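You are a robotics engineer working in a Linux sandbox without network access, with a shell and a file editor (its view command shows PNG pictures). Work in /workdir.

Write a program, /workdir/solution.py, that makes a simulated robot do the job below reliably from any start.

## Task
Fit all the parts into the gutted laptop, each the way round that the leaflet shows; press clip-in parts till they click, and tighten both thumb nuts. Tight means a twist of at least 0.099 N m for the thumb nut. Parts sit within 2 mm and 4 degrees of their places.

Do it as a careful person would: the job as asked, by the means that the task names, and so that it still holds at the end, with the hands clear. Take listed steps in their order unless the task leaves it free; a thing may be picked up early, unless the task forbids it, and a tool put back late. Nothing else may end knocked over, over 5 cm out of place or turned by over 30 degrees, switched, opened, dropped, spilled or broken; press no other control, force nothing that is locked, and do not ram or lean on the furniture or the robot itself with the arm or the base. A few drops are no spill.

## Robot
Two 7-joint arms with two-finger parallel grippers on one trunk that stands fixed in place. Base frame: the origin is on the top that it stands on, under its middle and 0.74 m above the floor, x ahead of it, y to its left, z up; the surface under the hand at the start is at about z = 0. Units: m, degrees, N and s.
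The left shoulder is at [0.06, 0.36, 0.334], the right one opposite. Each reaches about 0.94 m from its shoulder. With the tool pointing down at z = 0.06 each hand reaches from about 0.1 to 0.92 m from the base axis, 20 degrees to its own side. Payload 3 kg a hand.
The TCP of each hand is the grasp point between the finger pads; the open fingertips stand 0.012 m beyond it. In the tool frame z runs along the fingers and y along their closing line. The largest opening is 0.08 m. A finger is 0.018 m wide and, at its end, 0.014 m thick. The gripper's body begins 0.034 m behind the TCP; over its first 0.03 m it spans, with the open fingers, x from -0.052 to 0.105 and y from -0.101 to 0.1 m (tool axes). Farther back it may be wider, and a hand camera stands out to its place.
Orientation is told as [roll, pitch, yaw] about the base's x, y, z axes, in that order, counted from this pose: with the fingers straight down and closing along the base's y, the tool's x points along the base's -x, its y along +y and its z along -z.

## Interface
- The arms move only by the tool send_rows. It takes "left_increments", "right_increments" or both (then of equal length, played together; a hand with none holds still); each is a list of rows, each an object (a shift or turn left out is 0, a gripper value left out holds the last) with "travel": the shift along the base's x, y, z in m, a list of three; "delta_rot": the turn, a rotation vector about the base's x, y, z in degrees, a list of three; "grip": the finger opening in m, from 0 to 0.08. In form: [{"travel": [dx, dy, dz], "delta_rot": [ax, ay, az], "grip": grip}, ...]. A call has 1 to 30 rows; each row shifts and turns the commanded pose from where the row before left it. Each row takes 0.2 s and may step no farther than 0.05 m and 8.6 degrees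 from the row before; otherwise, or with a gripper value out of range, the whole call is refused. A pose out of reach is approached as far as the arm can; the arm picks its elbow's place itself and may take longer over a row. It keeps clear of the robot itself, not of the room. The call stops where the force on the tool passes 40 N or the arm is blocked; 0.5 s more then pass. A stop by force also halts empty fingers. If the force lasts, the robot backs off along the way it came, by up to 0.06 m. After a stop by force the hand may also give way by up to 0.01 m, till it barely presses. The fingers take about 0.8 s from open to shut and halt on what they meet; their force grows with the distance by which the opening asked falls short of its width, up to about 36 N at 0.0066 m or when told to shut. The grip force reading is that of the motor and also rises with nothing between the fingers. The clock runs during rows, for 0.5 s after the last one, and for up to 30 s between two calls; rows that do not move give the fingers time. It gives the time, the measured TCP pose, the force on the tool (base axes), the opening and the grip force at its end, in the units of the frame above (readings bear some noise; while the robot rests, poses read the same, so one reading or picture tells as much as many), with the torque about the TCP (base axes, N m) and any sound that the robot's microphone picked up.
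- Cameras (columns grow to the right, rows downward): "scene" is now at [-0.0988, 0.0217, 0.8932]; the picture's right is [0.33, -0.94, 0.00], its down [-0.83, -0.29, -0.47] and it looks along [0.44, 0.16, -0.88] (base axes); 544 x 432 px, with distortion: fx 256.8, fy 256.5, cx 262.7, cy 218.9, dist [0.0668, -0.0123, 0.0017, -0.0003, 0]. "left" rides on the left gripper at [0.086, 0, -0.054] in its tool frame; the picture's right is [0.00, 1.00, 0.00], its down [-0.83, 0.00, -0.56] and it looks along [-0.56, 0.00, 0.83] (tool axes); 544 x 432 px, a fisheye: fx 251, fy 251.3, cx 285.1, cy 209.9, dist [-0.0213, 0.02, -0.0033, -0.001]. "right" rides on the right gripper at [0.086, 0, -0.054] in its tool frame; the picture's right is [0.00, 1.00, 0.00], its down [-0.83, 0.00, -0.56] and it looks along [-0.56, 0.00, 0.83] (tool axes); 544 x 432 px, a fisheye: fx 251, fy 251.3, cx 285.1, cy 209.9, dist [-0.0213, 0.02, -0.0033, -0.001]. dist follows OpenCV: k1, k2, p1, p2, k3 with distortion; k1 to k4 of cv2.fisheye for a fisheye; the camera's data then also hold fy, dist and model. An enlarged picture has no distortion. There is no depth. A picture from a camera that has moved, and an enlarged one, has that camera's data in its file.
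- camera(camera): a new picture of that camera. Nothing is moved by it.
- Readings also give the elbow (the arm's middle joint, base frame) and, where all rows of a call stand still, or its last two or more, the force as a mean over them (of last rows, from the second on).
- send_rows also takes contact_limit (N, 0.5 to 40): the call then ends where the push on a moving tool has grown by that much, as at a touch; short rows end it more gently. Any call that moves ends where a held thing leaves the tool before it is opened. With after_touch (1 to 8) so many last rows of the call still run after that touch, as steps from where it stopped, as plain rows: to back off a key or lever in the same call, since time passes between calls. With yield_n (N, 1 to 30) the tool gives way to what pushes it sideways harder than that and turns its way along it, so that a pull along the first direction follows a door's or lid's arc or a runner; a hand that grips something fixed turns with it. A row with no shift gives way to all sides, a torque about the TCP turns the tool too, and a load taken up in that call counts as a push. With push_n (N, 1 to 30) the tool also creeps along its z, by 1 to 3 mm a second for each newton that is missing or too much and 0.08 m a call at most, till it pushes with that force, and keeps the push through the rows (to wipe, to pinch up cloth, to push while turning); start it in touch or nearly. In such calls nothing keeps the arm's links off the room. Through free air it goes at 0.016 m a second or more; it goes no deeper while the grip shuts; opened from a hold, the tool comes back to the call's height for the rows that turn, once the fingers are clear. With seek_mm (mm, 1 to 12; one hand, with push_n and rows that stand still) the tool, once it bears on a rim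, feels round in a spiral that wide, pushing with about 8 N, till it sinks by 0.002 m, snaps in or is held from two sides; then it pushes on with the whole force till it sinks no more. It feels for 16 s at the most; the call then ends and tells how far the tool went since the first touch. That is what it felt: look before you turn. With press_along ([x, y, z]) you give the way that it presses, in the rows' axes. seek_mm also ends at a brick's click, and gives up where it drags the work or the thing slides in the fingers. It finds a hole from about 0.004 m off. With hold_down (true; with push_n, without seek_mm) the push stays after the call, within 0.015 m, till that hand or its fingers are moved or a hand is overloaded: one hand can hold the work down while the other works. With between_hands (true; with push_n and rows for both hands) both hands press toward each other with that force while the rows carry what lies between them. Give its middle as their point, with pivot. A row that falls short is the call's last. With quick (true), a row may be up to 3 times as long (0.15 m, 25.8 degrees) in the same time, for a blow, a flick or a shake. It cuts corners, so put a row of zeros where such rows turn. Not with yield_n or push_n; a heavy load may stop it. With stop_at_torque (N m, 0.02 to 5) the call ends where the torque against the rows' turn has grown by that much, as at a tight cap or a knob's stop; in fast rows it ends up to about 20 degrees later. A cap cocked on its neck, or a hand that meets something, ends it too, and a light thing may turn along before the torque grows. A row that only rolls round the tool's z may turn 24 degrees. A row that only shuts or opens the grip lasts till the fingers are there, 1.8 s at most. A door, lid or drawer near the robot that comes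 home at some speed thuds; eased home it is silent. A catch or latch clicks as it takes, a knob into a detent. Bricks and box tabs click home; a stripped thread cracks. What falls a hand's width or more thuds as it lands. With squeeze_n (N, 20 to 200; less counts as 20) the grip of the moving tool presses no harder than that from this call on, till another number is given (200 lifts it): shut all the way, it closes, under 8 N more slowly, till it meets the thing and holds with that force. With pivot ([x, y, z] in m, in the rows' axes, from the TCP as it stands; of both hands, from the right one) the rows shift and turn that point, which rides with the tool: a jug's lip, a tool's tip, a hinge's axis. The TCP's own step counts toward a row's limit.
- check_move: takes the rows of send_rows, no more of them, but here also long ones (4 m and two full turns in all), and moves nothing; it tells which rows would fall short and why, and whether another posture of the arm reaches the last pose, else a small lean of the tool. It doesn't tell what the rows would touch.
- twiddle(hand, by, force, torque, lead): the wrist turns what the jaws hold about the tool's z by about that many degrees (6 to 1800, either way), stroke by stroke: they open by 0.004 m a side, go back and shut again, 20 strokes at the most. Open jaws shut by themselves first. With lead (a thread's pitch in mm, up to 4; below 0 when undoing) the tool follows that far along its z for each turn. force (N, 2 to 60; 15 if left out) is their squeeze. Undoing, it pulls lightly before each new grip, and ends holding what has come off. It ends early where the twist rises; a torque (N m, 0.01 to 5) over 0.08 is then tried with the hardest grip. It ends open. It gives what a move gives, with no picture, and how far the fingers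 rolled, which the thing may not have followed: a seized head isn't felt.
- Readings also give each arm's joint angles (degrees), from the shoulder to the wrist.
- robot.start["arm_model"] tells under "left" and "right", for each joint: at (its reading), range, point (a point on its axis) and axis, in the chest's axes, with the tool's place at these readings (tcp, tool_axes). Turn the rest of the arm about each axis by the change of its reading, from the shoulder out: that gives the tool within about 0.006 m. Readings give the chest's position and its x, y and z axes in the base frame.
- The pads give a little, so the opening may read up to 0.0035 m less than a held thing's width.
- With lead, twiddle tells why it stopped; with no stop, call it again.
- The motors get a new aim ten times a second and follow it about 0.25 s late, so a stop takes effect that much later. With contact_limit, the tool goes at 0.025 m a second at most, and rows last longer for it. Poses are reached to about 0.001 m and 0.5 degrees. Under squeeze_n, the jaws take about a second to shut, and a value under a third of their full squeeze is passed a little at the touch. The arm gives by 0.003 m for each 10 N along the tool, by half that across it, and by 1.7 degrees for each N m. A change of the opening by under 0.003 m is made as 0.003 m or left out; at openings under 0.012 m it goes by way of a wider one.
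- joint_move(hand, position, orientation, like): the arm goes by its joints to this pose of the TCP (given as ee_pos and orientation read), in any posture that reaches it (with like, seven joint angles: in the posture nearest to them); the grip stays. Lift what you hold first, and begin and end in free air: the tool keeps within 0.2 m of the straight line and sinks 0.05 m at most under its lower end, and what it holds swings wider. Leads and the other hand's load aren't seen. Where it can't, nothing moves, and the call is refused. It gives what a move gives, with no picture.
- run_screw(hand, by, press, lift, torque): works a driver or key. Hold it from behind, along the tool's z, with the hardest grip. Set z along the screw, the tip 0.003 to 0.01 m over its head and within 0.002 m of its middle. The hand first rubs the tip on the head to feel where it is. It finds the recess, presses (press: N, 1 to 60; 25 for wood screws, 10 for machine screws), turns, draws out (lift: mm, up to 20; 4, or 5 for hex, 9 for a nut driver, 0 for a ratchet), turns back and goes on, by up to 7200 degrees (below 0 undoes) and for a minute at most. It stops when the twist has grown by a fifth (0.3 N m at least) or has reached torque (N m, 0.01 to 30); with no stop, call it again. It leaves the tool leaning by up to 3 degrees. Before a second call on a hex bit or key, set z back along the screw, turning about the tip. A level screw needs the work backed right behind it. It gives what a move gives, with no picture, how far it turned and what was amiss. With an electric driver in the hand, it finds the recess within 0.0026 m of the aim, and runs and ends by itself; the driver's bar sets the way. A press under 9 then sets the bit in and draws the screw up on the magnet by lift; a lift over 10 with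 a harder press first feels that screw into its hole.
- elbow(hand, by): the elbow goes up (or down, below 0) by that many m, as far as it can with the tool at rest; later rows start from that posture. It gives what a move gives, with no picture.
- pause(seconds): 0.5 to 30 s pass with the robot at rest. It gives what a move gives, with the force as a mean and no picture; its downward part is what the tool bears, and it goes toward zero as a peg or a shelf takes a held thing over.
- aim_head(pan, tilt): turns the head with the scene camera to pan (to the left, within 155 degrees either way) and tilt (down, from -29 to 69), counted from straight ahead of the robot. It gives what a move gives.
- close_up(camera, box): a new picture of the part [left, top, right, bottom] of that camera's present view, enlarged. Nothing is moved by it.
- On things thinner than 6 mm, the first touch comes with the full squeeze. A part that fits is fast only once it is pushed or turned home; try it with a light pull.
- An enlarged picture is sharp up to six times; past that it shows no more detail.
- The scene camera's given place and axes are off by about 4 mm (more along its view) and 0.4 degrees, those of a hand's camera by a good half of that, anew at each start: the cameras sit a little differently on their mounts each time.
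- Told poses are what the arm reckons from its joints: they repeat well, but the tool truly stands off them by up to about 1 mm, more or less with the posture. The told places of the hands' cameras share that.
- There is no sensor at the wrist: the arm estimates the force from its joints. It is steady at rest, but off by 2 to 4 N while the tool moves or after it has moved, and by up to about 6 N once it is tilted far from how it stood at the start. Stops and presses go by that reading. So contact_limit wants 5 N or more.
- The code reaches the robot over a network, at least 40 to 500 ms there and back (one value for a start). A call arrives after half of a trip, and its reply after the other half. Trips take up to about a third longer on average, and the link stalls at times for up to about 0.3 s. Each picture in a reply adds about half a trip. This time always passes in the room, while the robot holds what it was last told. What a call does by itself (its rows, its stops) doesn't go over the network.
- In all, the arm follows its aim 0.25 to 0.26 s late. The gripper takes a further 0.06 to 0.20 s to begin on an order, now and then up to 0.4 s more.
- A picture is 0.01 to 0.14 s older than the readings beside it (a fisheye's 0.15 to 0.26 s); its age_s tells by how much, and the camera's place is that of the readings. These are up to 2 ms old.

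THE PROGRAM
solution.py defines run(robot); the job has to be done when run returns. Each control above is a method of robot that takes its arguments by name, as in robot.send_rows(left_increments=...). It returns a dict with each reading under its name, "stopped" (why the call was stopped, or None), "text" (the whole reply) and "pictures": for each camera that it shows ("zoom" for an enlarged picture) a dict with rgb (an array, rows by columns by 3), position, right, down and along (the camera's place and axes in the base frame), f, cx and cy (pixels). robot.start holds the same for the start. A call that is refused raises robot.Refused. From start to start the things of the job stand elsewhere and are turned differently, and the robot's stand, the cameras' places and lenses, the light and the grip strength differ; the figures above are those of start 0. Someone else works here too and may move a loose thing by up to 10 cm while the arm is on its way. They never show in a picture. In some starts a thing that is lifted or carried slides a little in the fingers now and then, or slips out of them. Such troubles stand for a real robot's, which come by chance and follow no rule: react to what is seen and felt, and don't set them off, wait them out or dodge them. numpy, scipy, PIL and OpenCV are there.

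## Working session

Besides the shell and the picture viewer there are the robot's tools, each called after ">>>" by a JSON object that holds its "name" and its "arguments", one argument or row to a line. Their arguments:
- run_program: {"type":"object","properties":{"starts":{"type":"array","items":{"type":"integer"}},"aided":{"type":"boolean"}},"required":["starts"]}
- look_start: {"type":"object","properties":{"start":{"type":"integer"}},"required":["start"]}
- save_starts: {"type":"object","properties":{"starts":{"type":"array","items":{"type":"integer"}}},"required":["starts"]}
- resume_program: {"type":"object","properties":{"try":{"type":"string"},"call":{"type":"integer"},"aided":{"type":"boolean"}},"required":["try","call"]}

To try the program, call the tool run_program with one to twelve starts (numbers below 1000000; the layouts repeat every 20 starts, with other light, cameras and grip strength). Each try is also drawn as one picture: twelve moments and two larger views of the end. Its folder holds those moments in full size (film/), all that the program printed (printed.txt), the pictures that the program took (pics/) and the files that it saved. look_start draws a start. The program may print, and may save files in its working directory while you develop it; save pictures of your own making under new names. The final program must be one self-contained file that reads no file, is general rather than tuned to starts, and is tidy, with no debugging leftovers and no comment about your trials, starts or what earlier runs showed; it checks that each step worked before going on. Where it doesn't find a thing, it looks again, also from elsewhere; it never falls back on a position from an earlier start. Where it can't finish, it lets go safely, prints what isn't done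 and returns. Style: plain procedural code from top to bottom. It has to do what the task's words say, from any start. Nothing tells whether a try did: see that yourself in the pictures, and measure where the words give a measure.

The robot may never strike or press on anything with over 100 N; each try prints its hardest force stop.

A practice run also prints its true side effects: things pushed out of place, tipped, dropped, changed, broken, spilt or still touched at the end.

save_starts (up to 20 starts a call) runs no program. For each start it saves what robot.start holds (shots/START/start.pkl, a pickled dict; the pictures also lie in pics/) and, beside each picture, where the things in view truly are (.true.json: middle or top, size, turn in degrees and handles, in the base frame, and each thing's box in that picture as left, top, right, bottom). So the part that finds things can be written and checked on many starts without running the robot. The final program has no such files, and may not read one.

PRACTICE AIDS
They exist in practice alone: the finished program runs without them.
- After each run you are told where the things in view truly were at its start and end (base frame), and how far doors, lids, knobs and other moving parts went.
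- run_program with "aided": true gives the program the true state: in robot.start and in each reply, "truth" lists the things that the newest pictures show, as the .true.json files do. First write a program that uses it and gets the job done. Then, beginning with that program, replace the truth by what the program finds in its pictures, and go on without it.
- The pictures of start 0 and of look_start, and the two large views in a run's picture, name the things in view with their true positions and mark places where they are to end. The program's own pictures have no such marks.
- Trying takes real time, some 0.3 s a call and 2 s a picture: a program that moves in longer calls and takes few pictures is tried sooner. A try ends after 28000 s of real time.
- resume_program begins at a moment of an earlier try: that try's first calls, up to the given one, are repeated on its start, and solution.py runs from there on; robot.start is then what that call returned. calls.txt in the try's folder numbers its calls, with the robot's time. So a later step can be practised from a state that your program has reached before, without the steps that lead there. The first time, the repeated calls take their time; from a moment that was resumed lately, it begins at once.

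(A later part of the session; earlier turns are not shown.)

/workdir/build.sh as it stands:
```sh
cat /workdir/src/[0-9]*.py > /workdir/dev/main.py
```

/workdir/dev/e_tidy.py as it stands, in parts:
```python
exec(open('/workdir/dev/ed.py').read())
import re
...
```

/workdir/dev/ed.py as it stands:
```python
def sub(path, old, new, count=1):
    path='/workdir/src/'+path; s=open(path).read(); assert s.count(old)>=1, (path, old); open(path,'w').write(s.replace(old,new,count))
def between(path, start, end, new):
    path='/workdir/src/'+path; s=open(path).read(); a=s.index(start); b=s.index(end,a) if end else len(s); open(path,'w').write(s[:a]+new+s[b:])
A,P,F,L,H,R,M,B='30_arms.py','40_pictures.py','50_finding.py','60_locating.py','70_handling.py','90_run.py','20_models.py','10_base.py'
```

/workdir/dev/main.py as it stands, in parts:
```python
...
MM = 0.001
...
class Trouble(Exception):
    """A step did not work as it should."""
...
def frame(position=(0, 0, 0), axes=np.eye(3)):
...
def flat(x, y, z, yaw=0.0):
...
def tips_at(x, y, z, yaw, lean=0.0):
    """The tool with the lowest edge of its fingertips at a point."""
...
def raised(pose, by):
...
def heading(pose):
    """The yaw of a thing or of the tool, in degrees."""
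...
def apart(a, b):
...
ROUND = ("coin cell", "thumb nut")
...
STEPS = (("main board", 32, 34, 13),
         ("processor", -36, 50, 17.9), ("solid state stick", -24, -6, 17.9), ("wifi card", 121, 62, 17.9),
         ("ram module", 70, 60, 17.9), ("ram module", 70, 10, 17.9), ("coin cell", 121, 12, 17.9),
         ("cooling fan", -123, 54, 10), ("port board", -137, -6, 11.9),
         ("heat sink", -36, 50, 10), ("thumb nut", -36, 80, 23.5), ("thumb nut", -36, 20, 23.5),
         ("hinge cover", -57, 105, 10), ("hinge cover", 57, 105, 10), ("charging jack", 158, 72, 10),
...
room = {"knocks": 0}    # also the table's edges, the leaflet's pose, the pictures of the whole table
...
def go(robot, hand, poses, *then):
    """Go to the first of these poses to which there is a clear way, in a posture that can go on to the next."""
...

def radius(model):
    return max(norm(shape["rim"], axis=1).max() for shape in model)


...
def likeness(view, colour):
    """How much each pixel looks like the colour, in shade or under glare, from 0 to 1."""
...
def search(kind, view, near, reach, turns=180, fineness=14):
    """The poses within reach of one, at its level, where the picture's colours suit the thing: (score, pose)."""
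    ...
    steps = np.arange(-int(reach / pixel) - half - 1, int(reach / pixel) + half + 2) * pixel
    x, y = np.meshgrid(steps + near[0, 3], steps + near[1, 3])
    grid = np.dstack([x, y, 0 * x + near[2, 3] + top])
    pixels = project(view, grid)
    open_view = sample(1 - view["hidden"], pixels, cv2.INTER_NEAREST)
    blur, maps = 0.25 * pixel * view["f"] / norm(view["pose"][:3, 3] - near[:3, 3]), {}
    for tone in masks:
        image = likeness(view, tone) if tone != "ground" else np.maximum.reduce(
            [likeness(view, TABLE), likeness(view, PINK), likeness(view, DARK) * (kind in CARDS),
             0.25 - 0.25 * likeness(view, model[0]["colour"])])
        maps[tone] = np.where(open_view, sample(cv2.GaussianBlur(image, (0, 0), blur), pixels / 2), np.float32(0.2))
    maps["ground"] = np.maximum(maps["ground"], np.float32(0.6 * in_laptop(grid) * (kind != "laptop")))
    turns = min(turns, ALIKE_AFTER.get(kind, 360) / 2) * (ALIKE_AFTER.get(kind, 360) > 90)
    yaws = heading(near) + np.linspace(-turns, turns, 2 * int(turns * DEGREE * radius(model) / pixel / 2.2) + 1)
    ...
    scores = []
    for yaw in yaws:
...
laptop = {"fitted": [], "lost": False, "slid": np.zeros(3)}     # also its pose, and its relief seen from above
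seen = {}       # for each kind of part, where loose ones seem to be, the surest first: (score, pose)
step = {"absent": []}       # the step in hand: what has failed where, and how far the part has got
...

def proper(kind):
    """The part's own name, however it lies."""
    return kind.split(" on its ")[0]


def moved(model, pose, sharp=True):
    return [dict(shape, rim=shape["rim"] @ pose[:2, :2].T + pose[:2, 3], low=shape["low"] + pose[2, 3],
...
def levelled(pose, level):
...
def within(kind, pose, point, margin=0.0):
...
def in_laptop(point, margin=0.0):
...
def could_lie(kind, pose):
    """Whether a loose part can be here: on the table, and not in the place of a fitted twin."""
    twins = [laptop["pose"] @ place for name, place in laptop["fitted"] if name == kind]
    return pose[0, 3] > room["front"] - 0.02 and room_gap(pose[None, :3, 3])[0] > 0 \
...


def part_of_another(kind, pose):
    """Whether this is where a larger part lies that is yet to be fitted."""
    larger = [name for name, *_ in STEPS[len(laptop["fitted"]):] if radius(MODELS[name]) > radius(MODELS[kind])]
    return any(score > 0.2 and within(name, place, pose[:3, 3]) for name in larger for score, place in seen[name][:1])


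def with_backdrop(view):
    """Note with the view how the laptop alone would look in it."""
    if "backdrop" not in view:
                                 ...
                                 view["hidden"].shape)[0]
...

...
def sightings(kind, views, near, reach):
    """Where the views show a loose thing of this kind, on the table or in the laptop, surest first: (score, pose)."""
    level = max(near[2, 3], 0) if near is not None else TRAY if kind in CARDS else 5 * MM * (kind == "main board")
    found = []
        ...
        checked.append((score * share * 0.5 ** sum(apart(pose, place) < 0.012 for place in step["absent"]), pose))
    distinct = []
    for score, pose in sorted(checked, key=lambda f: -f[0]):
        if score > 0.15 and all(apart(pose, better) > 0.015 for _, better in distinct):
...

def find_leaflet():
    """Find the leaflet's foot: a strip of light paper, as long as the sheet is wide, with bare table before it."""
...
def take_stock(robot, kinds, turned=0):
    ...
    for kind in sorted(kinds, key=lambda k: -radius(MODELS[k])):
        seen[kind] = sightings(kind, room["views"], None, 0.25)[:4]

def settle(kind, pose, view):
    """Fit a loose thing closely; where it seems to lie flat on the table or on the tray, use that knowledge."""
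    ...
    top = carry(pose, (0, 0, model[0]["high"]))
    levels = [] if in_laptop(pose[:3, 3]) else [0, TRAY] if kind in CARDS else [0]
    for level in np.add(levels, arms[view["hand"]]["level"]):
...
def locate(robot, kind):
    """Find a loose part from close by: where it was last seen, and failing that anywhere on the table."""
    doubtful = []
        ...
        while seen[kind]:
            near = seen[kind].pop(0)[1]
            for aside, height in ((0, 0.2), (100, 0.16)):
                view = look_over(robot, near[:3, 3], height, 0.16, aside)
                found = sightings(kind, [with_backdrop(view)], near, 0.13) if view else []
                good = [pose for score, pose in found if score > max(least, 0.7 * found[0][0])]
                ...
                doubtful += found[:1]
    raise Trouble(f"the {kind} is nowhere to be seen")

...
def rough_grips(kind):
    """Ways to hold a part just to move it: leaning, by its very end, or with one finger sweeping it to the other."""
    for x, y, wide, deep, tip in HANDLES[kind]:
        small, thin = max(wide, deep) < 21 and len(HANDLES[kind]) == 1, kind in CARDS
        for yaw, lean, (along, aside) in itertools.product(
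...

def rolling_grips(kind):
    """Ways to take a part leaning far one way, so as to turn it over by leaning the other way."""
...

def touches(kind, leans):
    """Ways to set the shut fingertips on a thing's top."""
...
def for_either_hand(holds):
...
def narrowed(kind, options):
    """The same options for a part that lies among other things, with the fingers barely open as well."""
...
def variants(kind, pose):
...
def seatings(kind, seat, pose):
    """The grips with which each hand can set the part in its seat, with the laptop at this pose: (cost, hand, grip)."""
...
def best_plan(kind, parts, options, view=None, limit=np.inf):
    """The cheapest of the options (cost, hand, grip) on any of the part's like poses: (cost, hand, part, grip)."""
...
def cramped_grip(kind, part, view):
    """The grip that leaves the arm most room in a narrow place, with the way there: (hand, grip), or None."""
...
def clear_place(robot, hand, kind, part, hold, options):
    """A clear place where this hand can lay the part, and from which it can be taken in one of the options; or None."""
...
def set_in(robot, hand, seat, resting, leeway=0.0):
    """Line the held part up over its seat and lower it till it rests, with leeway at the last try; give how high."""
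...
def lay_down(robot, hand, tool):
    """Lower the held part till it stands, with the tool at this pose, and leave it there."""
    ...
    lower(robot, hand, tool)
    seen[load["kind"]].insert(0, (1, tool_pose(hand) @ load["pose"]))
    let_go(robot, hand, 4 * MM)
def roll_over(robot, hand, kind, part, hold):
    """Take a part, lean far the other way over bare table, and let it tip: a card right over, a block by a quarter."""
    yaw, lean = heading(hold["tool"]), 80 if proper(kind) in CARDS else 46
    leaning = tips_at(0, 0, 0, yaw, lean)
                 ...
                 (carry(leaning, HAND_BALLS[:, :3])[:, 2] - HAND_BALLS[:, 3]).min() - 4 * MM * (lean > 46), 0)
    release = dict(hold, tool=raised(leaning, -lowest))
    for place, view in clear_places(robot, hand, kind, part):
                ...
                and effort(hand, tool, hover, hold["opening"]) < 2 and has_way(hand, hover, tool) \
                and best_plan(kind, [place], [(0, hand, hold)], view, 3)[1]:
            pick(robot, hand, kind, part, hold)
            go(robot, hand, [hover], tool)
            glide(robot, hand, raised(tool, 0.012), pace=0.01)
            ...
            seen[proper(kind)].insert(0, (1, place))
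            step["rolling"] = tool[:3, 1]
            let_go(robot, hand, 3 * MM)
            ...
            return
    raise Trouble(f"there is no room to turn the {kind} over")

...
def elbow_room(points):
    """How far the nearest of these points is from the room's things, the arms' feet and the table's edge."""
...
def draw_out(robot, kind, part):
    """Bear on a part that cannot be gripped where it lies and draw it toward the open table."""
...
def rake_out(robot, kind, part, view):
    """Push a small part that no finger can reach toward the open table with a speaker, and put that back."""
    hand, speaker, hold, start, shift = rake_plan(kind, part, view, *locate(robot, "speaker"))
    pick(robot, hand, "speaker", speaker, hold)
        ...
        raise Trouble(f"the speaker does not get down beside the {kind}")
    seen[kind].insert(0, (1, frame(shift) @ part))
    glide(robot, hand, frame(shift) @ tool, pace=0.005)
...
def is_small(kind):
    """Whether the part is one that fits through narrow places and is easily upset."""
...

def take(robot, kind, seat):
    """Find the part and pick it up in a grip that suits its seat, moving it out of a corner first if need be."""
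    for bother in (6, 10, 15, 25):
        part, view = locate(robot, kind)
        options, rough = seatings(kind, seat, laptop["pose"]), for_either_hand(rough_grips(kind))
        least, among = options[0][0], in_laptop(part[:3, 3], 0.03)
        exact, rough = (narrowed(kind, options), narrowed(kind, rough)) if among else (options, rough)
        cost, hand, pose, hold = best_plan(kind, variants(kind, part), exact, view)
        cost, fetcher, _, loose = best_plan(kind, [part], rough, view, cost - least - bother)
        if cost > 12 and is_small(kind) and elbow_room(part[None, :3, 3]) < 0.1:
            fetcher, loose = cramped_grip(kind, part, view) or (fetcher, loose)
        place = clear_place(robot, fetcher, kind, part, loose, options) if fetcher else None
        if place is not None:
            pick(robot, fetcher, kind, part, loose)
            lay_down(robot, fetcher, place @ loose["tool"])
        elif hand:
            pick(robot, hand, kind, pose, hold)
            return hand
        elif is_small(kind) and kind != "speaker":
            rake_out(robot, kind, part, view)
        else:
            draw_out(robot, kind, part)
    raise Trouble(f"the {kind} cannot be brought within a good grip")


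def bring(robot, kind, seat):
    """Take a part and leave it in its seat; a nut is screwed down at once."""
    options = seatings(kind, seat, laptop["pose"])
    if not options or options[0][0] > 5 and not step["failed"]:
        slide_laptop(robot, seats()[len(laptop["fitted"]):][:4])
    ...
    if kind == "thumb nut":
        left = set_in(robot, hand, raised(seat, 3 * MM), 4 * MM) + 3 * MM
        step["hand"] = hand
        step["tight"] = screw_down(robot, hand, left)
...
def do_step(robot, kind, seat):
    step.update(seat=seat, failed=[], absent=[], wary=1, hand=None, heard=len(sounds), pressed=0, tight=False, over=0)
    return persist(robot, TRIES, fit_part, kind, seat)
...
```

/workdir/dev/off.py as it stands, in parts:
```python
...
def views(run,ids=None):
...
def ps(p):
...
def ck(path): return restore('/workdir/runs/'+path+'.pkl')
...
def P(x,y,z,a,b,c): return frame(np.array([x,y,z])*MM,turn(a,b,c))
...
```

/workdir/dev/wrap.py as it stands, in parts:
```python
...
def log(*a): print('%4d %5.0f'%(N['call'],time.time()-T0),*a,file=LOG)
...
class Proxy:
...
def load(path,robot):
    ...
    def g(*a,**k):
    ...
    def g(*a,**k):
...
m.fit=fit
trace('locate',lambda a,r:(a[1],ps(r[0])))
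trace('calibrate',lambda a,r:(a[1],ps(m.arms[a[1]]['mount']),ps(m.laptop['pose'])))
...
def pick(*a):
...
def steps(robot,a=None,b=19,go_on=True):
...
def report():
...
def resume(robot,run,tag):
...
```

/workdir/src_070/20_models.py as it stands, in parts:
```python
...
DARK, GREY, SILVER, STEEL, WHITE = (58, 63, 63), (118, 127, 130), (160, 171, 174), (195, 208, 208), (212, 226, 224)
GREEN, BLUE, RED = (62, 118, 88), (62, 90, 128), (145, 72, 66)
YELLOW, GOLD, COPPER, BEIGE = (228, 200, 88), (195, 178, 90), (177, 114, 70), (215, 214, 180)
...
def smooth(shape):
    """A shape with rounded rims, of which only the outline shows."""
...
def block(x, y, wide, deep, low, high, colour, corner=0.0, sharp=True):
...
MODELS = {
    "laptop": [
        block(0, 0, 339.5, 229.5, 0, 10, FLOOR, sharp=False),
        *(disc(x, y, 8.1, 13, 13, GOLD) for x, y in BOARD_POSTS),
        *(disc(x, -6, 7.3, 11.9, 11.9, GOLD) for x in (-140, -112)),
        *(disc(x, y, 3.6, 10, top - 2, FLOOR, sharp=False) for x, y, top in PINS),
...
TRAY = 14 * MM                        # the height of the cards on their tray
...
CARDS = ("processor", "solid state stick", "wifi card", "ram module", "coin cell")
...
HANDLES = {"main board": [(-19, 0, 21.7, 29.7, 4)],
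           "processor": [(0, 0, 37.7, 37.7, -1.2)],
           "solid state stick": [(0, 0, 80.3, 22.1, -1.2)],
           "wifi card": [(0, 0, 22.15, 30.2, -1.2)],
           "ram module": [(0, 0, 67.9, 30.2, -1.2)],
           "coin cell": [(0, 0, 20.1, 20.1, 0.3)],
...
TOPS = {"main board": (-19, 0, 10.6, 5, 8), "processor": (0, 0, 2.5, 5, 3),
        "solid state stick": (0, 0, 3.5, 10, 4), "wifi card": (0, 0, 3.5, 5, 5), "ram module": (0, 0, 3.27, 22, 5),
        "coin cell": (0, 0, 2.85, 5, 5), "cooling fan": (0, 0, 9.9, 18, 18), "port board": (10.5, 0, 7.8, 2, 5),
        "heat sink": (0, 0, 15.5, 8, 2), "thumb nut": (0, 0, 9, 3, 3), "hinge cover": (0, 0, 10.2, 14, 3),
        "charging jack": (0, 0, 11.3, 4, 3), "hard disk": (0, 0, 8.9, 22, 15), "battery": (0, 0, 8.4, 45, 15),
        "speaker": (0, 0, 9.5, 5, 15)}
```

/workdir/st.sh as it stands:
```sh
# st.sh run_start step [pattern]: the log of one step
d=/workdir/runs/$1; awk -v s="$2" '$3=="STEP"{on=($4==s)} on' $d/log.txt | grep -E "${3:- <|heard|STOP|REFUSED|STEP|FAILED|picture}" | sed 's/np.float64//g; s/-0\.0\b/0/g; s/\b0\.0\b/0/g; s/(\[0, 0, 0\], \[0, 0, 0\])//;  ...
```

View /workdir/o.png

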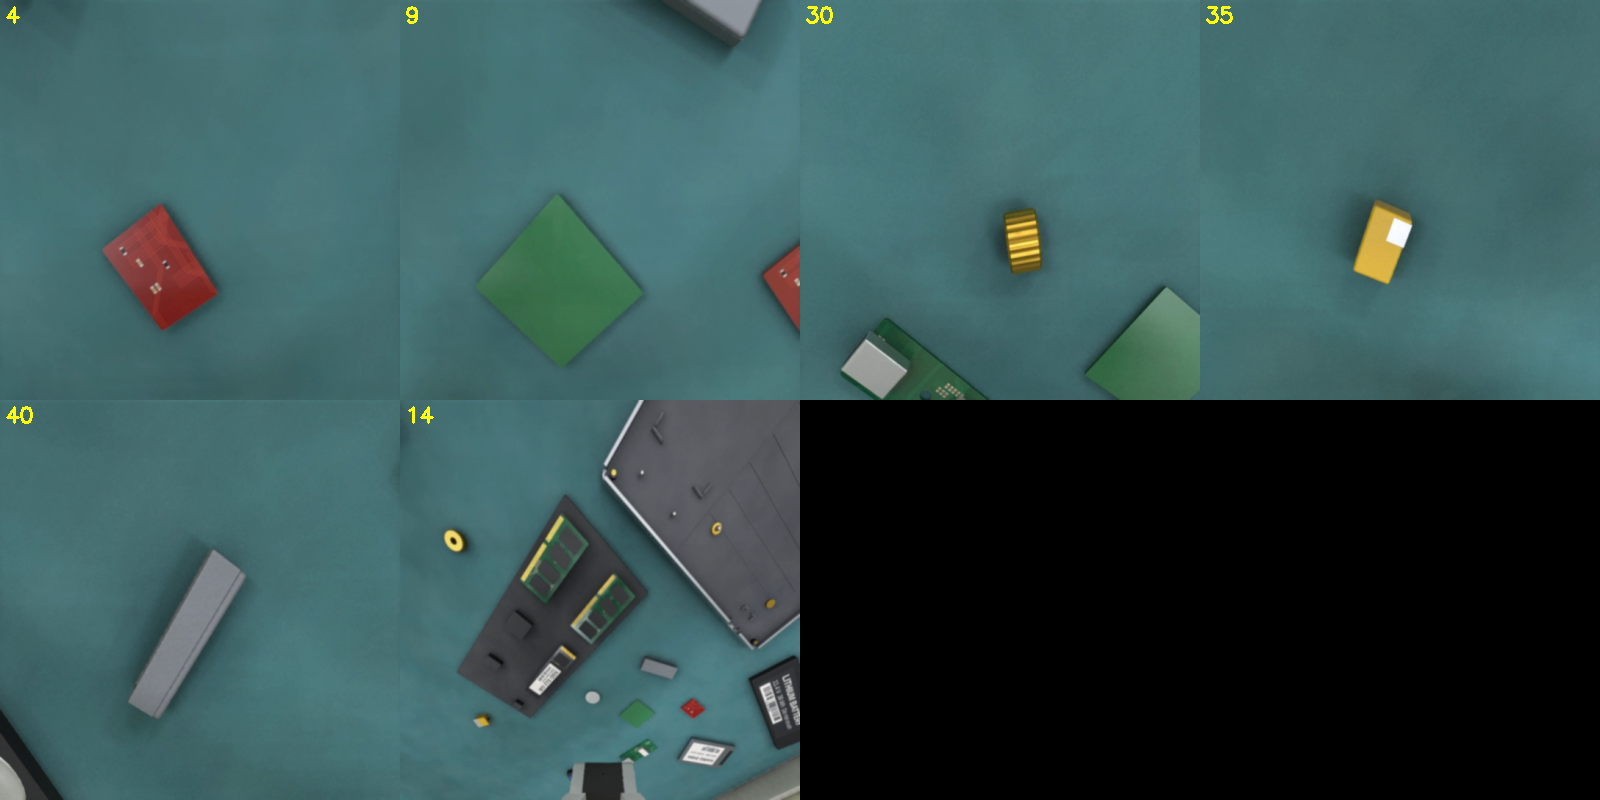

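```bash
cd /workdir && cat > /tmp/e1.py <<'EOF'
exec(open('/workdir/dev/ed.py').read())
open('/workdir/src/20_models.py','a').write('''
# How a part may lie after a fall. It is set right by rolling it about the x axis.
UPSET = {"processor on its back": [block(0, 0, 37.7, 37.7, 0.9, 2.5, GREEN)],
         "solid state stick on its back": [block(0, 0, 22.1, 80.3, 1.8, 3.45, DARK)],
         "wifi card on its back": [block(0, 0, 22.15, 30.2, 1.8, 3.5, RED, 1)],
         "ram module on its back": [block(0, 0, 30.2, 67.9, 1.6, 3.27, GREEN, 1)],
         "thumb nut on its side": [smooth(block(0, 0, 15, 9, 5, 12, GOLD))],
         "hinge cover on its side": [smooth(block(0, 0, 43.8, 10.2, 0, 15.65, GREY, 0.6))],
         "charging jack on its back": [smooth(block(0, 0, 17.9, 13.8, 0.3, 10.5, YELLOW, 1))],
         "charging jack on its side": [smooth(block(0, 0, 17.9, 10, 0, 14, YELLOW, 1))],
         "charging jack on its end": [smooth(block(0, 0, 13.8, 10, 0, 17.9, YELLOW, 1))],
         "speaker on its back": [block(0, 0, 24.1, 50.2, 0.5, 9.5, DARK, 3.5)]}
MODELS.update(UPSET)
HANDLES.update({kind: [(0, 0, *2 * shape["rim"].max(0) / MM, 1.5 if shape["high"] > 5 * MM else -1.2)]
                for kind, (shape,) in UPSET.items()})
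TOPS.update({kind: (0, 0, shape["high"] / MM, 3, 3) for kind, (shape,) in UPSET.items()})
''')
sub(F,'likeness(view, DARK) * (kind in CARDS)','likeness(view, DARK) * (proper(kind) in CARDS)')
sub(L,'''def proper(kind):
    """The part's own name, however it lies."""
    return kind.split(" on its ")[0]


''','')
sub(F,'def radius(model):','''def proper(kind):
    """The part's own name, however it lies."""
    return kind.split(" on its ")[0]


def radius(model):''')
sub(L,'if name == kind]','if name == proper(kind)]')
sub(L,'''    level = max(near[2, 3], 0) if near is not None else TRAY if kind in CARDS''','''    level = max(near[2, 3], 0) if near is not None else TRAY if proper(kind) in CARDS''')
sub(L,'[0, TRAY] if kind in CARDS else [0]','[0, TRAY] if proper(kind) in CARDS else [0]')
sub(H,'len(HANDLES[kind]) == 1, kind in CARDS','len(HANDLES[kind]) == 1, proper(kind) in CARDS')
sub(H,'    seen[kind].pop(0)\n','    seen[proper(kind)].pop(0)\n')
sub(H,'seen[load["kind"]].insert','seen[proper(load["kind"])].insert')
sub(H,'seen[kind].insert(0, (1, frame(shift)','seen[proper(kind)].insert(0, (1, frame(shift)')
sub(R,'seen[load["kind"]].insert','seen[proper(load["kind"])].insert')
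EOF
python /tmp/e1.py && sh build.sh && cat > dev/t_u1.py <<'EOF'
from off import *
ck('071_start125/ck_rolled_hinge')
for k in seen: seen[k]=[]
step['absent']=[]
for kind,n in (('wifi card',4),('processor',9),('thumb nut',30),('charging jack',35),('hinge cover',40)):
    v=views('071_start125',[n])[0]; v['maps']={}; near=flat(*v['point'])
    for name in [kind]+[u for u in UPSET if proper(u)==kind]:
        f=sightings(name,[with_backdrop(v)],near,0.05)
        s=search(name,v,near,0.05)
        print(n,name,[(round(float(a),2),ps(p)) for a,p in f[:2]], s and round(float(s[0][0]),2))
EOF
cd dev && python t_u1.py
```

```text
4 wifi card [] 0.29
4 wifi card on its back [(0.98, '(499.45 36.04 -0.72 | 0.01 0.09 88.42)')] 0.98
9 processor [] 0.34
9 processor on its back [(0.94, '(444.30 -24.15 -1.15 | -0.02 0.08 89.42)')] 0.97
30 thumb nut [(0.28, '(445.75 -88.37 -12.66 | 37.48 -27.51 -101.12)')] 0.84
30 thumb nut on its side [(0.71, '(438.30 -87.03 -3.20 | -3.02 -9.12 -133.92)')] 0.9
35 charging jack [(0.38, '(388.50 -241.96 3.63 | 0.05 0.41 -0.94)')] 0.69
35 charging jack on its back [(0.59, '(393.01 -238.63 -26.67 | -0.70 -15.98 179.56)')] 0.85
35 charging jack on its side [(0.74, '(388.96 -240.82 -0.68 | 3.97 0.58 178.89)')] 0.83
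35 charging jack on its end [(0.48, '(396.76 -238.70 -32.82 | -12.45 1.16 -90.25)')] 0.78
40 hinge cover [(0.5, '(387.95 -155.33 5.38 | -0.01 0.01 -179.72)')] 0.89
40 hinge cover on its side [(0.87, '(387.92 -152.61 -0.01 | 0.01 -0.00 -179.72)')] 0.97
```

```bash
cd /workdir && cat > dev/t_u2.py <<'EOF'
from off import *
import re,os
out=[]
for d in sorted(glob.glob('/workdir/runs/'+sys.argv[1])):
    run=os.path.basename(d); st=None; last=None
    for line in open(d+'/log.txt'):
        w=line.split()
        if len(w)<4: continue
        if w[2]=='STEP': st=int(w[3])
        if w[2]=='picture': last=int(w[3])
        if w[2]=='<locate' and 'TROUBLE' not in line:
            kind=line.split("'")[1]
            ups=[u for u in UPSET if proper(u)==kind]
            if not ups: continue
            pose=P(*map(float,re.findall(r'-?\d+\.\d+',line.split("'")[3])))
            ck(run+('/ck_done%d'%(st-1) if st else '/ck_ready')); step['absent']=[]
            v=views(run,[last])[0]; v['maps']={}; with_backdrop(v)
            near=levelled(pose,pose[2,3])
            up=[s for s,p in sightings(kind,[v],near,0.13) if apart(p,pose)<0.012]
            here,far=(0,''),(0,'',None)
            for u in ups:
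                for s,p in sightings(u,[v],near,0.13):
                    if apart(p,pose)<0.012: here=max(here,(s,u))
                    elif s>far[0]: far=(s,u,p)
            what=[k for k in seen for s,p in seen[k][:2] if far[2] is not None and k in MODELS and s>0.2 and within(k,p,far[2][:3,3])]
            print(run,last,kind,'| up %.2f here %.2f %s | far %.2f %s %s'%(up[0] if up else 0,here[0],here[1].split()[-1:],far[0],far[1].split()[-1:],what),flush=True)
EOF
cd dev && (OMP_NUM_THREADS=1 timeout 560 python t_u2.py '069_*' > /tmp/u2a.txt 2>&1 & OMP_NUM_THREADS=1 timeout 560 python t_u2.py '070_*' > /tmp/u2b.txt 2>&1; wait); wc -l /tmp/u2?.txt; cat /tmp/u2a.txt /tmp/u2b.txt | python -c "
import sys,re,collections,numpy as np
D=collections.defaultdict(list)
for l in sys.stdin:
    m=re.match(r'(\S+) (\d+) (.*?) \| up (\S+) here (\S+) .* far (\S+) (.*)',l)
    if m: D[m[3]].append((float(m[4]),float(m[5]),float(m[6]),m[1],m[2],m[7]))
    else: print(l.strip())
for k,v in D.items():
    a=np.array([x[:3] for x in v]); print(k,len(v),'up',np.percentile(a[:,0],[0,10,50]).round(2),'here',np.percentile(a[:,1],[50,90,100]).round(2),'ratio max',np.sort(a[:,1]/(a[:,0]+1e-3))[-3:].round(2),'far',np.percentile(a[:,2],[50,90,100]).round(2))
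    for x in sorted(v,key=lambda x:-x[2])[:3]: print('     ',x)
"
```

```text
  172 /tmp/u2a.txt
  182 /tmp/u2b.txt
  354 total
processor 28 up [0.49 0.52 0.62] here [0.86 0.88 0.88] ratio max [1.5  1.53 1.73] far [0.19 0.28 0.37]
      (0.56, 0.84, 0.37, '070_start121', '42', "['back'] ['ram module']")
      (0.57, 0.84, 0.36, '070_start130', '42', "['back'] ['ram module']")
      (0.71, 0.88, 0.31, '070_start128', '52', "['back'] ['ram module']")
solid state stick 25 up [0.36 0.43 0.52] here [0. 0. 0.] ratio max [0. 0. 0.] far [0.29 0.37 0.4 ]
      (0.45, 0.0, 0.4, '069_start119', '53', "['back'] []")
      (0.53, 0.0, 0.39, '069_start123', '73', "['back'] []")
      (0.5, 0.0, 0.37, '070_start122', '53', "['back'] []")
wifi card 25 up [0.46 0.53 0.58] here [0.51 0.57 0.62] ratio max [0.96 1.01 1.07] far [0. 0. 0.]
      (0.53, 0.42, 0.0, '069_start112', '66', '[] []')
      (0.6, 0.52, 0.0, '069_start113', '65', '[] []')
      (0.59, 0.56, 0.0, '069_start114', '77', '[] []')
ram module 50 up [0.62 0.66 0.7 ] here [0.56 0.62 0.66] ratio max [0.88 0.89 0.91] far [0.57 0.66 0.68]
      (0.74, 0.57, 0.68, '069_start112', '78', "['back'] ['ram module']")
      (0.76, 0.62, 0.67, '069_start127', '76', "['back'] ['ram module', 'processor', 'processor']")
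      (0.72, 0.59, 0.67, '070_start128', '88', "['back'] ['ram module', 'processor', 'processor']")
thumb nut 65 up [0.41 0.51 0.62] here [0.3  0.38 0.42] ratio max [0.69 0.7  0.72] far [0.   0.31 0.68]
      (0.68, 0.28, 0.68, '070_start130', '170', "['side'] []")
      (0.82, 0.3, 0.54, '070_start126', '182', "['side'] ['charging jack']")
      (0.81, 0.31, 0.41, '070_start126', '154', "['side'] []")
hinge cover 71 up [0.64 0.67 0.85] here [0.2  0.71 0.79] ratio max [0.87 0.91 0.99] far [0.22 0.43 0.74]
      (0.83, 0.18, 0.74, '070_start122', '183', "['side'] ['hinge cover']")
      (0.68, 0.2, 0.71, '070_start126', '194', "['side'] ['hinge cover']")
      (0.67, 0.19, 0.65, '069_start117', '179', "['side'] ['hinge cover']")
charging jack 36 up [0.4  0.49 0.6 ] here [0.44 0.58 0.62] ratio max [1.02 1.02 1.03] far [0.   0.08 0.28]
      (0.63, 0.42, 0.28, '069_start112', '203', "['side'] []")
      (0.46, 0.34, 0.23, '070_start134', '232', "['end'] []")
      (0.61, 0.45, 0.18, '070_start132', '198', "['side'] ['charging jack']")
speaker 54 up [0.58 0.68 0.74] here [0.63 0.68 0.71] ratio max [1.04 1.08 1.12] far [0.   0.61 0.69]
      (0.76, 0.65, 0.69, '069_start116', '260', "['back'] ['speaker', 'coin cell']")
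      (0.76, 0.58, 0.69, '069_start117', '247', "['back'] ['speaker', 'coin cell']")
      (0.58, 0.65, 0.68, '070_start132', '248', "['back'] ['speaker']")
```

```bash
cd /workdir && cat > /tmp/e2.py <<'EOF'
exec(open('/workdir/dev/ed.py').read())
between(L,'    distinct = []\n    for score, pose in sorted(checked','def find_leaflet','''    return distinct([(score, pose, kind) for score, pose in checked if score > (0.5 if kind in UPSET else 0.15)])


def distinct(found):
    """The surest of the sightings in each place, the surest first."""
    kept = []
    for sighting in sorted(found, key=lambda f: -f[0]):
        if all(apart(sighting[1], better[1]) > 0.015 for better in kept):
            kept.append(sighting)
    return kept


def however_it_lies(kind, views, near, reach):
    """Sightings of a part, upright or upset; the plain shape of an upset one counts for less."""
    upset = [found for name in UPSET if proper(name) == kind and "pose" in laptop
             for found in sightings(name, views, near, reach)]
    return distinct(sightings(kind, views, near, reach) + [
        (score * (0.45 if name.endswith("back") else 0.7), pose, name) for score, pose, name in upset])


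''')
sub(L,'''    """Where the views show a loose thing of this kind, on the table or in the laptop, surest first: (score, pose)."""''','''    """Where the views show a loose thing of this kind, on the table or in the laptop: (score, pose, kind)."""''')
sub(L,'''        seen[kind] = sightings(kind, room["views"], None, 0.25)[:4]''','''        seen[kind] = [found[:2] for found in however_it_lies(kind, room["views"], None, 0.25)[:4]]''')
between(L,'''                found = sightings(kind, [with_backdrop(view)]''','    raise Trouble(f"the {kind} is nowhere','''                found = however_it_lies(kind, [with_backdrop(view)], near, 0.13) if view else []
                good = [(name, pose) for score, pose, name in found if score > max(least, 0.7 * found[0][0])]
                if good:
                    name, pose = min(good, key=lambda g: (g[0] in UPSET) + apart(g[1], near))
                    seen[kind] = [(1, pose)] + [(s, p) for s, p in seen[kind] if apart(p, pose) > 0.015]
                    return name, settle(name, pose, view)[0], view
                doubtful += [sighting[:2] for sighting in found[:1]]
''')
sub(L,'''    """Find a loose part from close by: where it was last seen, and failing that anywhere on the table."""''','''    """Find a loose part where it was last seen, or else anywhere on the table: (how it lies, its pose, the view)."""''')
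between(L,'def part_of_another','def with_backdrop','''def part_of_another(kind, pose):
    """Whether this is where a larger part lies that is yet to be fitted; an upset part may be like a smaller one."""
    others = [name for name, *_ in STEPS[len(laptop["fitted"]):]
              if name != proper(kind) and (kind in UPSET or radius(MODELS[name]) > radius(MODELS[kind]))]
    return any(score > 0.2 and within(name, place, pose[:3, 3]) for name in others for score, place in seen[name][:1])


''')
sub(H,'*locate(robot, "speaker"))','*locate(robot, "speaker")[1:])')
between(H,'def rolling_grips','def touches','''def rolling_grips(kind, part):
    """Ways to take a part leaning far one way, so as to roll it on by leaning the other way."""
    _, _, width, _, tip = np.array(HANDLES[kind][0]) * MM
    for yaw, lean in itertools.product((90, 270), (-33, -24)):
        tool = flat(0, 0, tip, yaw) @ tips_at(-MM if kind in ROUND else -3 * MM, 0, 0, 0, lean)
        if kind in ROUND or (part @ tool)[:3, 1] @ step["rolling"] > -0.5:
            yield {"cost": (lean + 33) / 3, "exact": False, "tool": tool, "spare": 2 * MM, "width": width,
                   "opening": width + 0.012}


''')
between(R,'def take(','def bring(','''def take(robot, kind, seat):
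    """Find the part and pick it up in a grip that suits its seat; first move it out of a corner or set it right."""
    for bother in (6, 10, 15, 25, 25, 25):
        name, part, view = locate(robot, kind)
        upset, among = name in UPSET or step["reversed"], in_laptop(part[:3, 3], 0.03)
        options = for_either_hand(rolling_grips(name, part)) if upset else seatings(kind, seat, laptop["pose"])
        rough = for_either_hand(rough_grips(name))
        exact, rough = (narrowed(name, options), narrowed(name, rough)) if among else (options, rough)
        cost, hand, pose, hold = best_plan(name, variants(name, part), exact, view)
        cost, fetcher, _, loose = best_plan(name, [part], rough, view, cost - options[0][0] - bother)
        if cost > 12 and is_small(name) and elbow_room(part[None, :3, 3]) < 0.1:
            fetcher, loose = cramped_grip(name, part, view) or (fetcher, loose)
        place = clear_place(robot, fetcher, name, part, loose, options) if fetcher else None
        if place is not None:
            pick(robot, fetcher, name, part, loose)
            lay_down(robot, fetcher, place @ loose["tool"])
        elif hand and upset:
            roll_over(robot, hand, name, pose, hold)
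        elif hand:
            pick(robot, hand, kind, pose, hold)
            return hand
        elif is_small(name) and kind != "speaker":
            rake_out(robot, name, part, view)
        else:
            draw_out(robot, name, part)
    raise Trouble(f"the {kind} cannot be brought within a good grip")


''')
sub(R,'''    step.update(seat=seat, failed=[], absent=[], wary=1, hand=None, heard=len(sounds), pressed=0, tight=False, over=0)''','''    step.update(seat=seat, failed=[], absent=[], wary=1, hand=None, reversed=False, rolling=np.zeros(3))
    step.update(heard=len(sounds), pressed=0, tight=False, over=0)''')
sub(H,'''            step["rolling"] = tool[:3, 1]''','''            step.update(reversed=False, rolling=tool[:3, 1])''')
sub(H,'lean = heading(hold["tool"]), 80 if proper(kind) in CARDS else 46','lean = heading(hold["tool"]), 80 if proper(kind) in CARDS + ("speaker",) else 46')
sub(H,'release = dict(hold, tool=raised(leaning, -lowest))','release = dict(hold, tool=raised(leaning, MM - lowest))')
EOF
python /tmp/e2.py && sh build.sh && sed -i "s/trace('locate',lambda a,r:(a\[1\],ps(r\[0\])))/trace('locate',lambda a,r:(r[0],ps(r[1])))/" dev/wrap.py && echo "trace('roll_over',lambda a,r:a[2])" >> dev/wrap.py && grep -n "picture\|best_plan\|STEP" runs/071_start125/log.txt | sed -n '/ram module/,/thumb nut/p' | cut -c1-200 | head -30
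```

```text
171: 252   105 STEP ram module
173: 254   106 picture 14 left [0.312 0.06  0.014] 0.16
178: 254   107 <best_plan 0.1s (0.9, 'left', -94, '(2.37 -0.00 15.05 | 180.00 33.00 -0.00)', False, 42)
180: 256   108 picture 15 left [0.38  0.156 0.   ] 0.3
182: 258   109 picture 16 left [ 0.38  -0.044  0.   ] 0.3
183: 258   109 <best_plan 0.0s None
184: 258   110 <best_plan 0.0s None
185: 258   110 <best_plan 0.0s None
186: 258   111 <best_plan 0.0s None
187: 258   111 <best_plan 0.0s None
188: 258   111 <best_plan 0.0s None
189: 258   111 <best_plan 0.0s None
190: 258   111 <best_plan 0.0s None
192: 260   112 picture 17 left [0.38  0.556 0.   ] 0.3
195: 263   114 picture 18 right [ 0.38  -0.244  0.   ] 0.3
196: 263   115 <best_plan 0.0s None
197: 263   116 <best_plan 0.0s None
198: 263   116 <best_plan 0.0s None
202: 267   118 picture 19 left [0.38  0.756 0.   ] 0.3
203: 267   118 STEP solid state stick
205: 269   120 picture 20 left [ 0.309 -0.039  0.015] 0.16
210: 269   121 <best_plan 0.1s (0.5, 'left', -94, '(-2.37 0.00 15.05 | 180.00 33.00 180.00)', False, 34)
212: 271   122 picture 21 left [0.38  0.156 0.   ] 0.3
214: 273   123 picture 22 left [ 0.38  -0.044  0.   ] 0.3
215: 273   124 <best_plan 0.0s None
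216: 273   124 <best_plan 0.0s None
217: 273   124 <best_plan 0.0s None
218: 273   125 <best_plan 0.0s None
219: 273   125 <best_plan 0.0s None
220: 273   125 <best_plan 0.0s None
```

```bash
cd /workdir && cat > /tmp/e3.py <<'EOF'
exec(open('/workdir/dev/ed.py').read())
sub(H,'''                and best_plan(kind, [place], [(0, hand, hold)], view, 3)[1]:
            pick(robot, hand, kind, part, hold)
            go(robot, hand, [hover], tool)''','''                and (lean > 46 or best_plan(kind, [place], [(0, hand, hold)], view, 3)[1]):
            pick(robot, hand, kind, part, hold)
            go(robot, hand, [hover], tool)''')
sub(H,'''    raise Trouble(f"there is no room to turn''','''    step["failed"].append((hand, part @ hold["tool"]))
    raise Trouble(f"there is no room to turn''')
sub(R,'''        left = set_in(robot, hand, raised(seat, 3 * MM), 4 * MM) + 3 * MM
''','''        left = set_in(robot, hand, seat, 7 * MM)
        step["reversed"] = left < 1.8 * MM
        if step["reversed"]:
            raise Trouble("the thumb nut slides over the thread and seems to be upside down")
''')
EOF
python /tmp/e3.py && sh build.sh && tail -2 runs/071_start125/calls.txt && grep CHECKPOINT runs/071_start125/log.txt | tail -1 && cat > exp2.py <<'EOF'
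import sys; sys.path.insert(0,'/workdir/dev')
from wrap import *
_take=m.take; FORCE={6,11,13}
def take(robot,kind,seat):
    n=len(m.laptop['fitted'])
    if n in FORCE: FORCE.remove(n); m.step['reversed']=True; log('FORCED',kind)
    return _take(robot,kind,seat)
m.take=take
def run(robot):
    robot=resume(robot,'071_start125','rolled_hinge')
    try: steps(robot,0,15)
    finally: report()
EOF
cp exp2.py solution.py
```

```text
440 713.7 s joint_move
441 713.8 s close_up
 441   227 CHECKPOINT rolled_hinge call 441
```

>>> {"name": "resume_program", "arguments": {
  "try": "071_start125",
  "call": 441
}}

```text
start 125: the program ran to its end; ended at 5318 s after 3141 calls; force stops 7, the hardest at 40 N; side effects: none; picture: runs/072_start125/film.png
truly, at the start (base frame, m): gutted laptop middle [0.359, 0.304, 0.009], turned -89.0 degrees; main board middle [0.268, 0.786, 0.009], turned -8.0 degrees; heat sink middle [0.411, 0.62, 0.009], turned -107.0 degrees; cooling fan middle [0.449, 0.771, 0.005], turned 24.0 degrees; port board middle [0.503, -0.081, 0.005], turned 82.0 degrees; laptop speaker middle [0.569, 0.282, 0.005], turned -108.0 degrees; laptop speaker middle [0.459, -0.183, 0.005], turned 147.0 degrees; processor middle [0.251, -0.015, 0.015], turned -93.0 degrees; ram module middle [0.25, 0.06, 0.016], turned -93.0 degrees; ram module middle [0.312, 0.056, 0.016], turned -93.0 degrees; solid state stick middle [0.308, -0.042, 0.016], turned -93.0 degrees; wifi card middle [0.248, -0.074, 0.016], turned -93.0 degrees; coin cell middle [0.299, -0.114, 0.016], turned -93.0 degrees; thumb nut middle [0.171, 0.015, 0.005], turned -130.0 degrees; charging jack middle [0.273, -0.175, 0.006], turned 55.0 degrees; hinge cover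 middle [0.089, 0.133, 0.005], turned -48.0 degrees
truly, at the end (base frame, m): gutted laptop middle [0.376, 0.314, 0.009], turned -89.0 degrees; main board middle [0.41, 0.283, 0.022], turned -89.0 degrees; heat sink middle [0.432, 0.402, 0.019], turned -90.0 degrees; cooling fan middle [0.427, 0.439, 0.015], turned -89.0 degrees; port board middle [0.367, 0.452, 0.017], turned -90.0 degrees; laptop speaker middle [0.569, 0.282, 0.005], turned -108.0 degrees; laptop speaker middle [0.459, -0.183, 0.005], turned 147.0 degrees; processor middle [0.425, 0.351, 0.019], turned -89.0 degrees; ram module middle [0.387, 0.244, 0.02], turned -89.0 degrees; ram module middle [0.437, 0.245, 0.02], turned -89.0 degrees; solid state stick middle [0.369, 0.338, 0.02], turned -89.0 degrees; wifi card middle [0.44, 0.195, 0.02], turned -89.0 degrees; coin cell middle [0.39, 0.193, 0.02], turned 7.0 degrees; charging jack middle [0.451, 0.158, 0.016], turned -89.0 degrees; hinge cover middle [0.48, 0.259, 0.023], turned 92.0 degrees; hinge cover middle [0.479, 0.373, 0.015], turned -89.0 degrees
FAILED 13 hinge cover
1 fingers met something on their way to processor on its back.; 10 thumb nut is not where it was.; 11 fingers met something on their way to thumb nut on its side.; 11 thumb nut slides over thread and seems to be upside down.; 11 laptop is not where it was.; 13 hinge cover does not go into its place. x8; 13 hinge cover is not where it was.; 13 hinge cover does not go home.; 14 charging jack does not go home. x3; 14 charging jack does not lie right in its place.
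```

```bash
cd /workdir && for s in 1 3 6 10 11; do W=170 sh st.sh 072_start125 $s ' <(locate|roll_over|set_in|press|screw|clear_place|inspect|pick)|heard|STOP|STEP|SAY|FORCED'; done
```

```text
511 STEP 1 processor
515 <locate ('processor on its back', '(443.89 -24.54 -0.76 | -0.00 -0.01 89.36)')
532 <pick TROUBLE the fingers met something on their way to the processor on its back
532 <roll_over TROUBLE the fingers met something on their way to the processor on its back
532 SAY Trouble: the fingers met something on their way to the processor on its back.
538 <locate ('processor on its back', '(444.22 -23.80 -0.75 | 0.00 -0.00 89.11)')
567 <pick (1.17 -0.33 0.66 | 0.06 0.00 0.21)
581 <roll_over processor on its back
584 <locate ('processor', '(388.84 33.19 -0.81 | 0.00 -0.01 90.32)')
602 send l (388.5 32.0 12.0) [0, 0, -180.0] F [-0.5, 2.0, 1.2] gap 0.0393 gf 0.5 STOP stopped in row 1 (left hand): the force on the tool passed its limit at 40 N (the re
607 <pick (0.31 0.47 0.96 | -0.32 0.09 0.10)
631 send l ([0, 0, -1.5]) (408.3 340.3 29.6) [0, -0.3, 0.1] F [-1.4, 2.3, 7.9] gap 0.0365 gf 28.3 heard: snap / 
633 <set_in 0.5
640 <inspect (-0.21 0.34 -0.06 | 0.19 0.02 -0.73)
653 <press True
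734 STEP 3 wifi card
737 <locate ('wifi card on its back', '(499.17 37.01 -0.14 | 0.00 -0.00 89.01)')
765 <pick (0.52 -0.04 0.96 | 0.03 -0.07 0.06)
781 <roll_over wifi card on its back
785 <locate ('wifi card', '(400.24 -103.37 -0.04 | -0.00 -0.01 45.75)')
804 send r (399.9 -102.4 12.6) [0.1, 0, -43.8] F [0, 0.4, 2.6] gap 0.0217 gf 5.1 STOP stopped in row 2 (right hand): the force on the tool passed its limit at 40 N (the r
808 <pick (-1.16 0.40 0.86 | 0.67 -0.38 0.07)
831 <set_in 1.3
838 <inspect (-0.30 0.21 1.32 | -0.57 -0.06 0.13)
850 send r ([0.1, -0.1, -1.6]) (422.7 185.1 34.1) [0.1, -0.2, 61.0] F [-2.2, -4.1, 12.3] gap 0 gf 21.7 heard: snap / 
852 <press True
1003 STEP 6 coin cell
1004 FORCED coin cell
1007 <locate ('coin cell', '(375.23 -41.06 -0.30 | -0.00 -0.00 -89.54)')
1032 <pick (-0.11 -0.13 0.12 | 0.01 0.20 0.03)
1048 <roll_over coin cell
1052 <locate ('coin cell', '(399.21 -98.37 -15.32 | 2.09 0.58 -84.24)')
1073 <pick (0.14 -0.19 -0.30 | -2.36 -0.47 -0.05)
1096 <set_in 2.3
1103 <inspect (-0.08 -0.00 1.73 | 0.13 0.83 0.03)
1119 send r ([-0.2, -0.4, -1.6]) (372.7 184.0 33.6) [0.4, -0.1, -29.0] F [-0.6, -3.4, 19.5] gap 0 gf 23.1 heard: snap / 
1121 <press True
1345 STEP 10 thumb nut
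1349 <locate ('thumb nut on its side', '(439.76 -87.55 -0.23 | -0.00 -0.01 45.32)')
1374 <pick (-0.16 0.22 -0.28 | 0.42 -0.01 0.02)
1392 <roll_over thumb nut on its side
1396 <locate ('thumb nut', '(388.06 -66.58 -0.08 | 0.00 0.00 -91.83)')
1409 <pick TROUBLE the thumb nut is not where it was
1409 SAY Trouble: the thumb nut is not where it was.
1412 <locate ('thumb nut', '(388.00 -66.98 -0.58 | 0.00 -0.01 -91.11)')
1433 <pick (0.76 -0.56 -0.92 | 0.06 0.01 -0.23)
1455 <set_in 4.8
1459 twid l {'by': 720.0, 'lead': 0.8, 'torque': 0.125} (438.0 340.3 40.2) [-0.3, -0.3, -132.7] F [-2.0, 0.9, 0.7] gap 0.0249 gf 0.2 STOP the twist at the wrist rose to t
1460 twid l {'by': 120, 'lead': 0.8, 'torque': 0.15625, 'force': 36} (438.0 340.2 40.0) [-0.3, -0.3, -137.7] F [-1.9, -0.7, -1.3] gap 0.0247 gf 0 STOP the twist at the wr
1461 <screw_down True
1466 <inspect (-0.06 0.16 -0.21 | 0.13 0.14 -0.37)
1466 STEP 11 thumb nut
1466 FORCED thumb nut
1468 <locate ('thumb nut', '(171.20 14.77 -0.64 | 0.00 -0.00 -91.09)')
1495 <pick (-0.47 0.14 -0.58 | -0.04 -0.32 -0.22)
1511 <roll_over thumb nut
1516 <locate ('thumb nut on its side', '(390.31 -42.53 -0.15 | -0.02 0.01 -179.52)')
1535 <pick TROUBLE the fingers met something on their way to the thumb nut on its side
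1535 <roll_over TROUBLE the fingers met something on their way to the thumb nut on its side
1535 SAY Trouble: the fingers met something on their way to the thumb nut on its side.
1541 <locate ('thumb nut on its side', '(390.25 -42.48 -0.14 | -0.01 0.01 -179.53)')
1543 <clear_place (360.00 -8.00 -0.10 | 0.00 0.00 -90.00)
1563 <pick (-0.09 0.06 -0.08 | 0.01 0.01 -0.15)
1580 <locate ('thumb nut on its side', '(360.56 -7.11 -0.16 | -0.02 -0.01 90.59)')
1605 <pick (-0.04 0.33 -0.59 | 0.27 -0.00 -0.05)
1621 <roll_over thumb nut on its side
1626 <locate ('thumb nut', '(415.58 -65.36 -0.06 | 0.00 0.00 -91.88)')
1645 <pick (0.71 0.42 -0.29 | 0.20 0.06 -0.14)
1666 <set_in 0.1
1666 SAY Trouble: the thumb nut slides over the thread and seems to be upside down.
1681 <locate ('thumb nut', '(415.14 -65.34 -0.08 | 0.00 0.00 -91.88)')
1706 <pick (-0.26 -0.07 -0.52 | 0.22 -0.08 -0.16)
1722 <roll_over thumb nut
1726 <locate ('thumb nut on its side', '(359.00 -97.74 -0.16 | -0.02 0.01 179.21)')
1750 <pick (-0.41 -0.18 0.37 | -0.28 -0.21 -0.15)
1768 <roll_over thumb nut on its side
1773 <locate ('thumb nut', '(416.55 -66.69 -0.07 | 0.00 0.00 -91.34)')
1792 <pick (-0.48 0.34 -0.91 | 0.26 -0.25 0.16)
1815 <set_in 4.7
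1820 twid r {'by': 720.0, 'lead': 0.8, 'torque': 0.125} (392.4 350.9 42.7) [-0.2, 0.1, 116.5] F [-0.6, -1.3, 0.4] gap 0.0249 gf 0.1 STOP the twist at the wrist rose to th
1821 twid r {'by': 120, 'lead': 0.8, 'torque': 0.15625, 'force': 36} (392.7 350.6 42.5) [-0.1, 0.1, 110.0] F [-0.2, -0.9, 1.6] gap 0.0245 gf 0 STOP the twist at the wrist
1822 <screw_down True
1826 <inspect TROUBLE the laptop is not where it was
1826 SAY Trouble: the laptop is not where it was.
1842 <inspect (-0.22 0.31 -0.46 | -0.51 0.07 -0.30)
```

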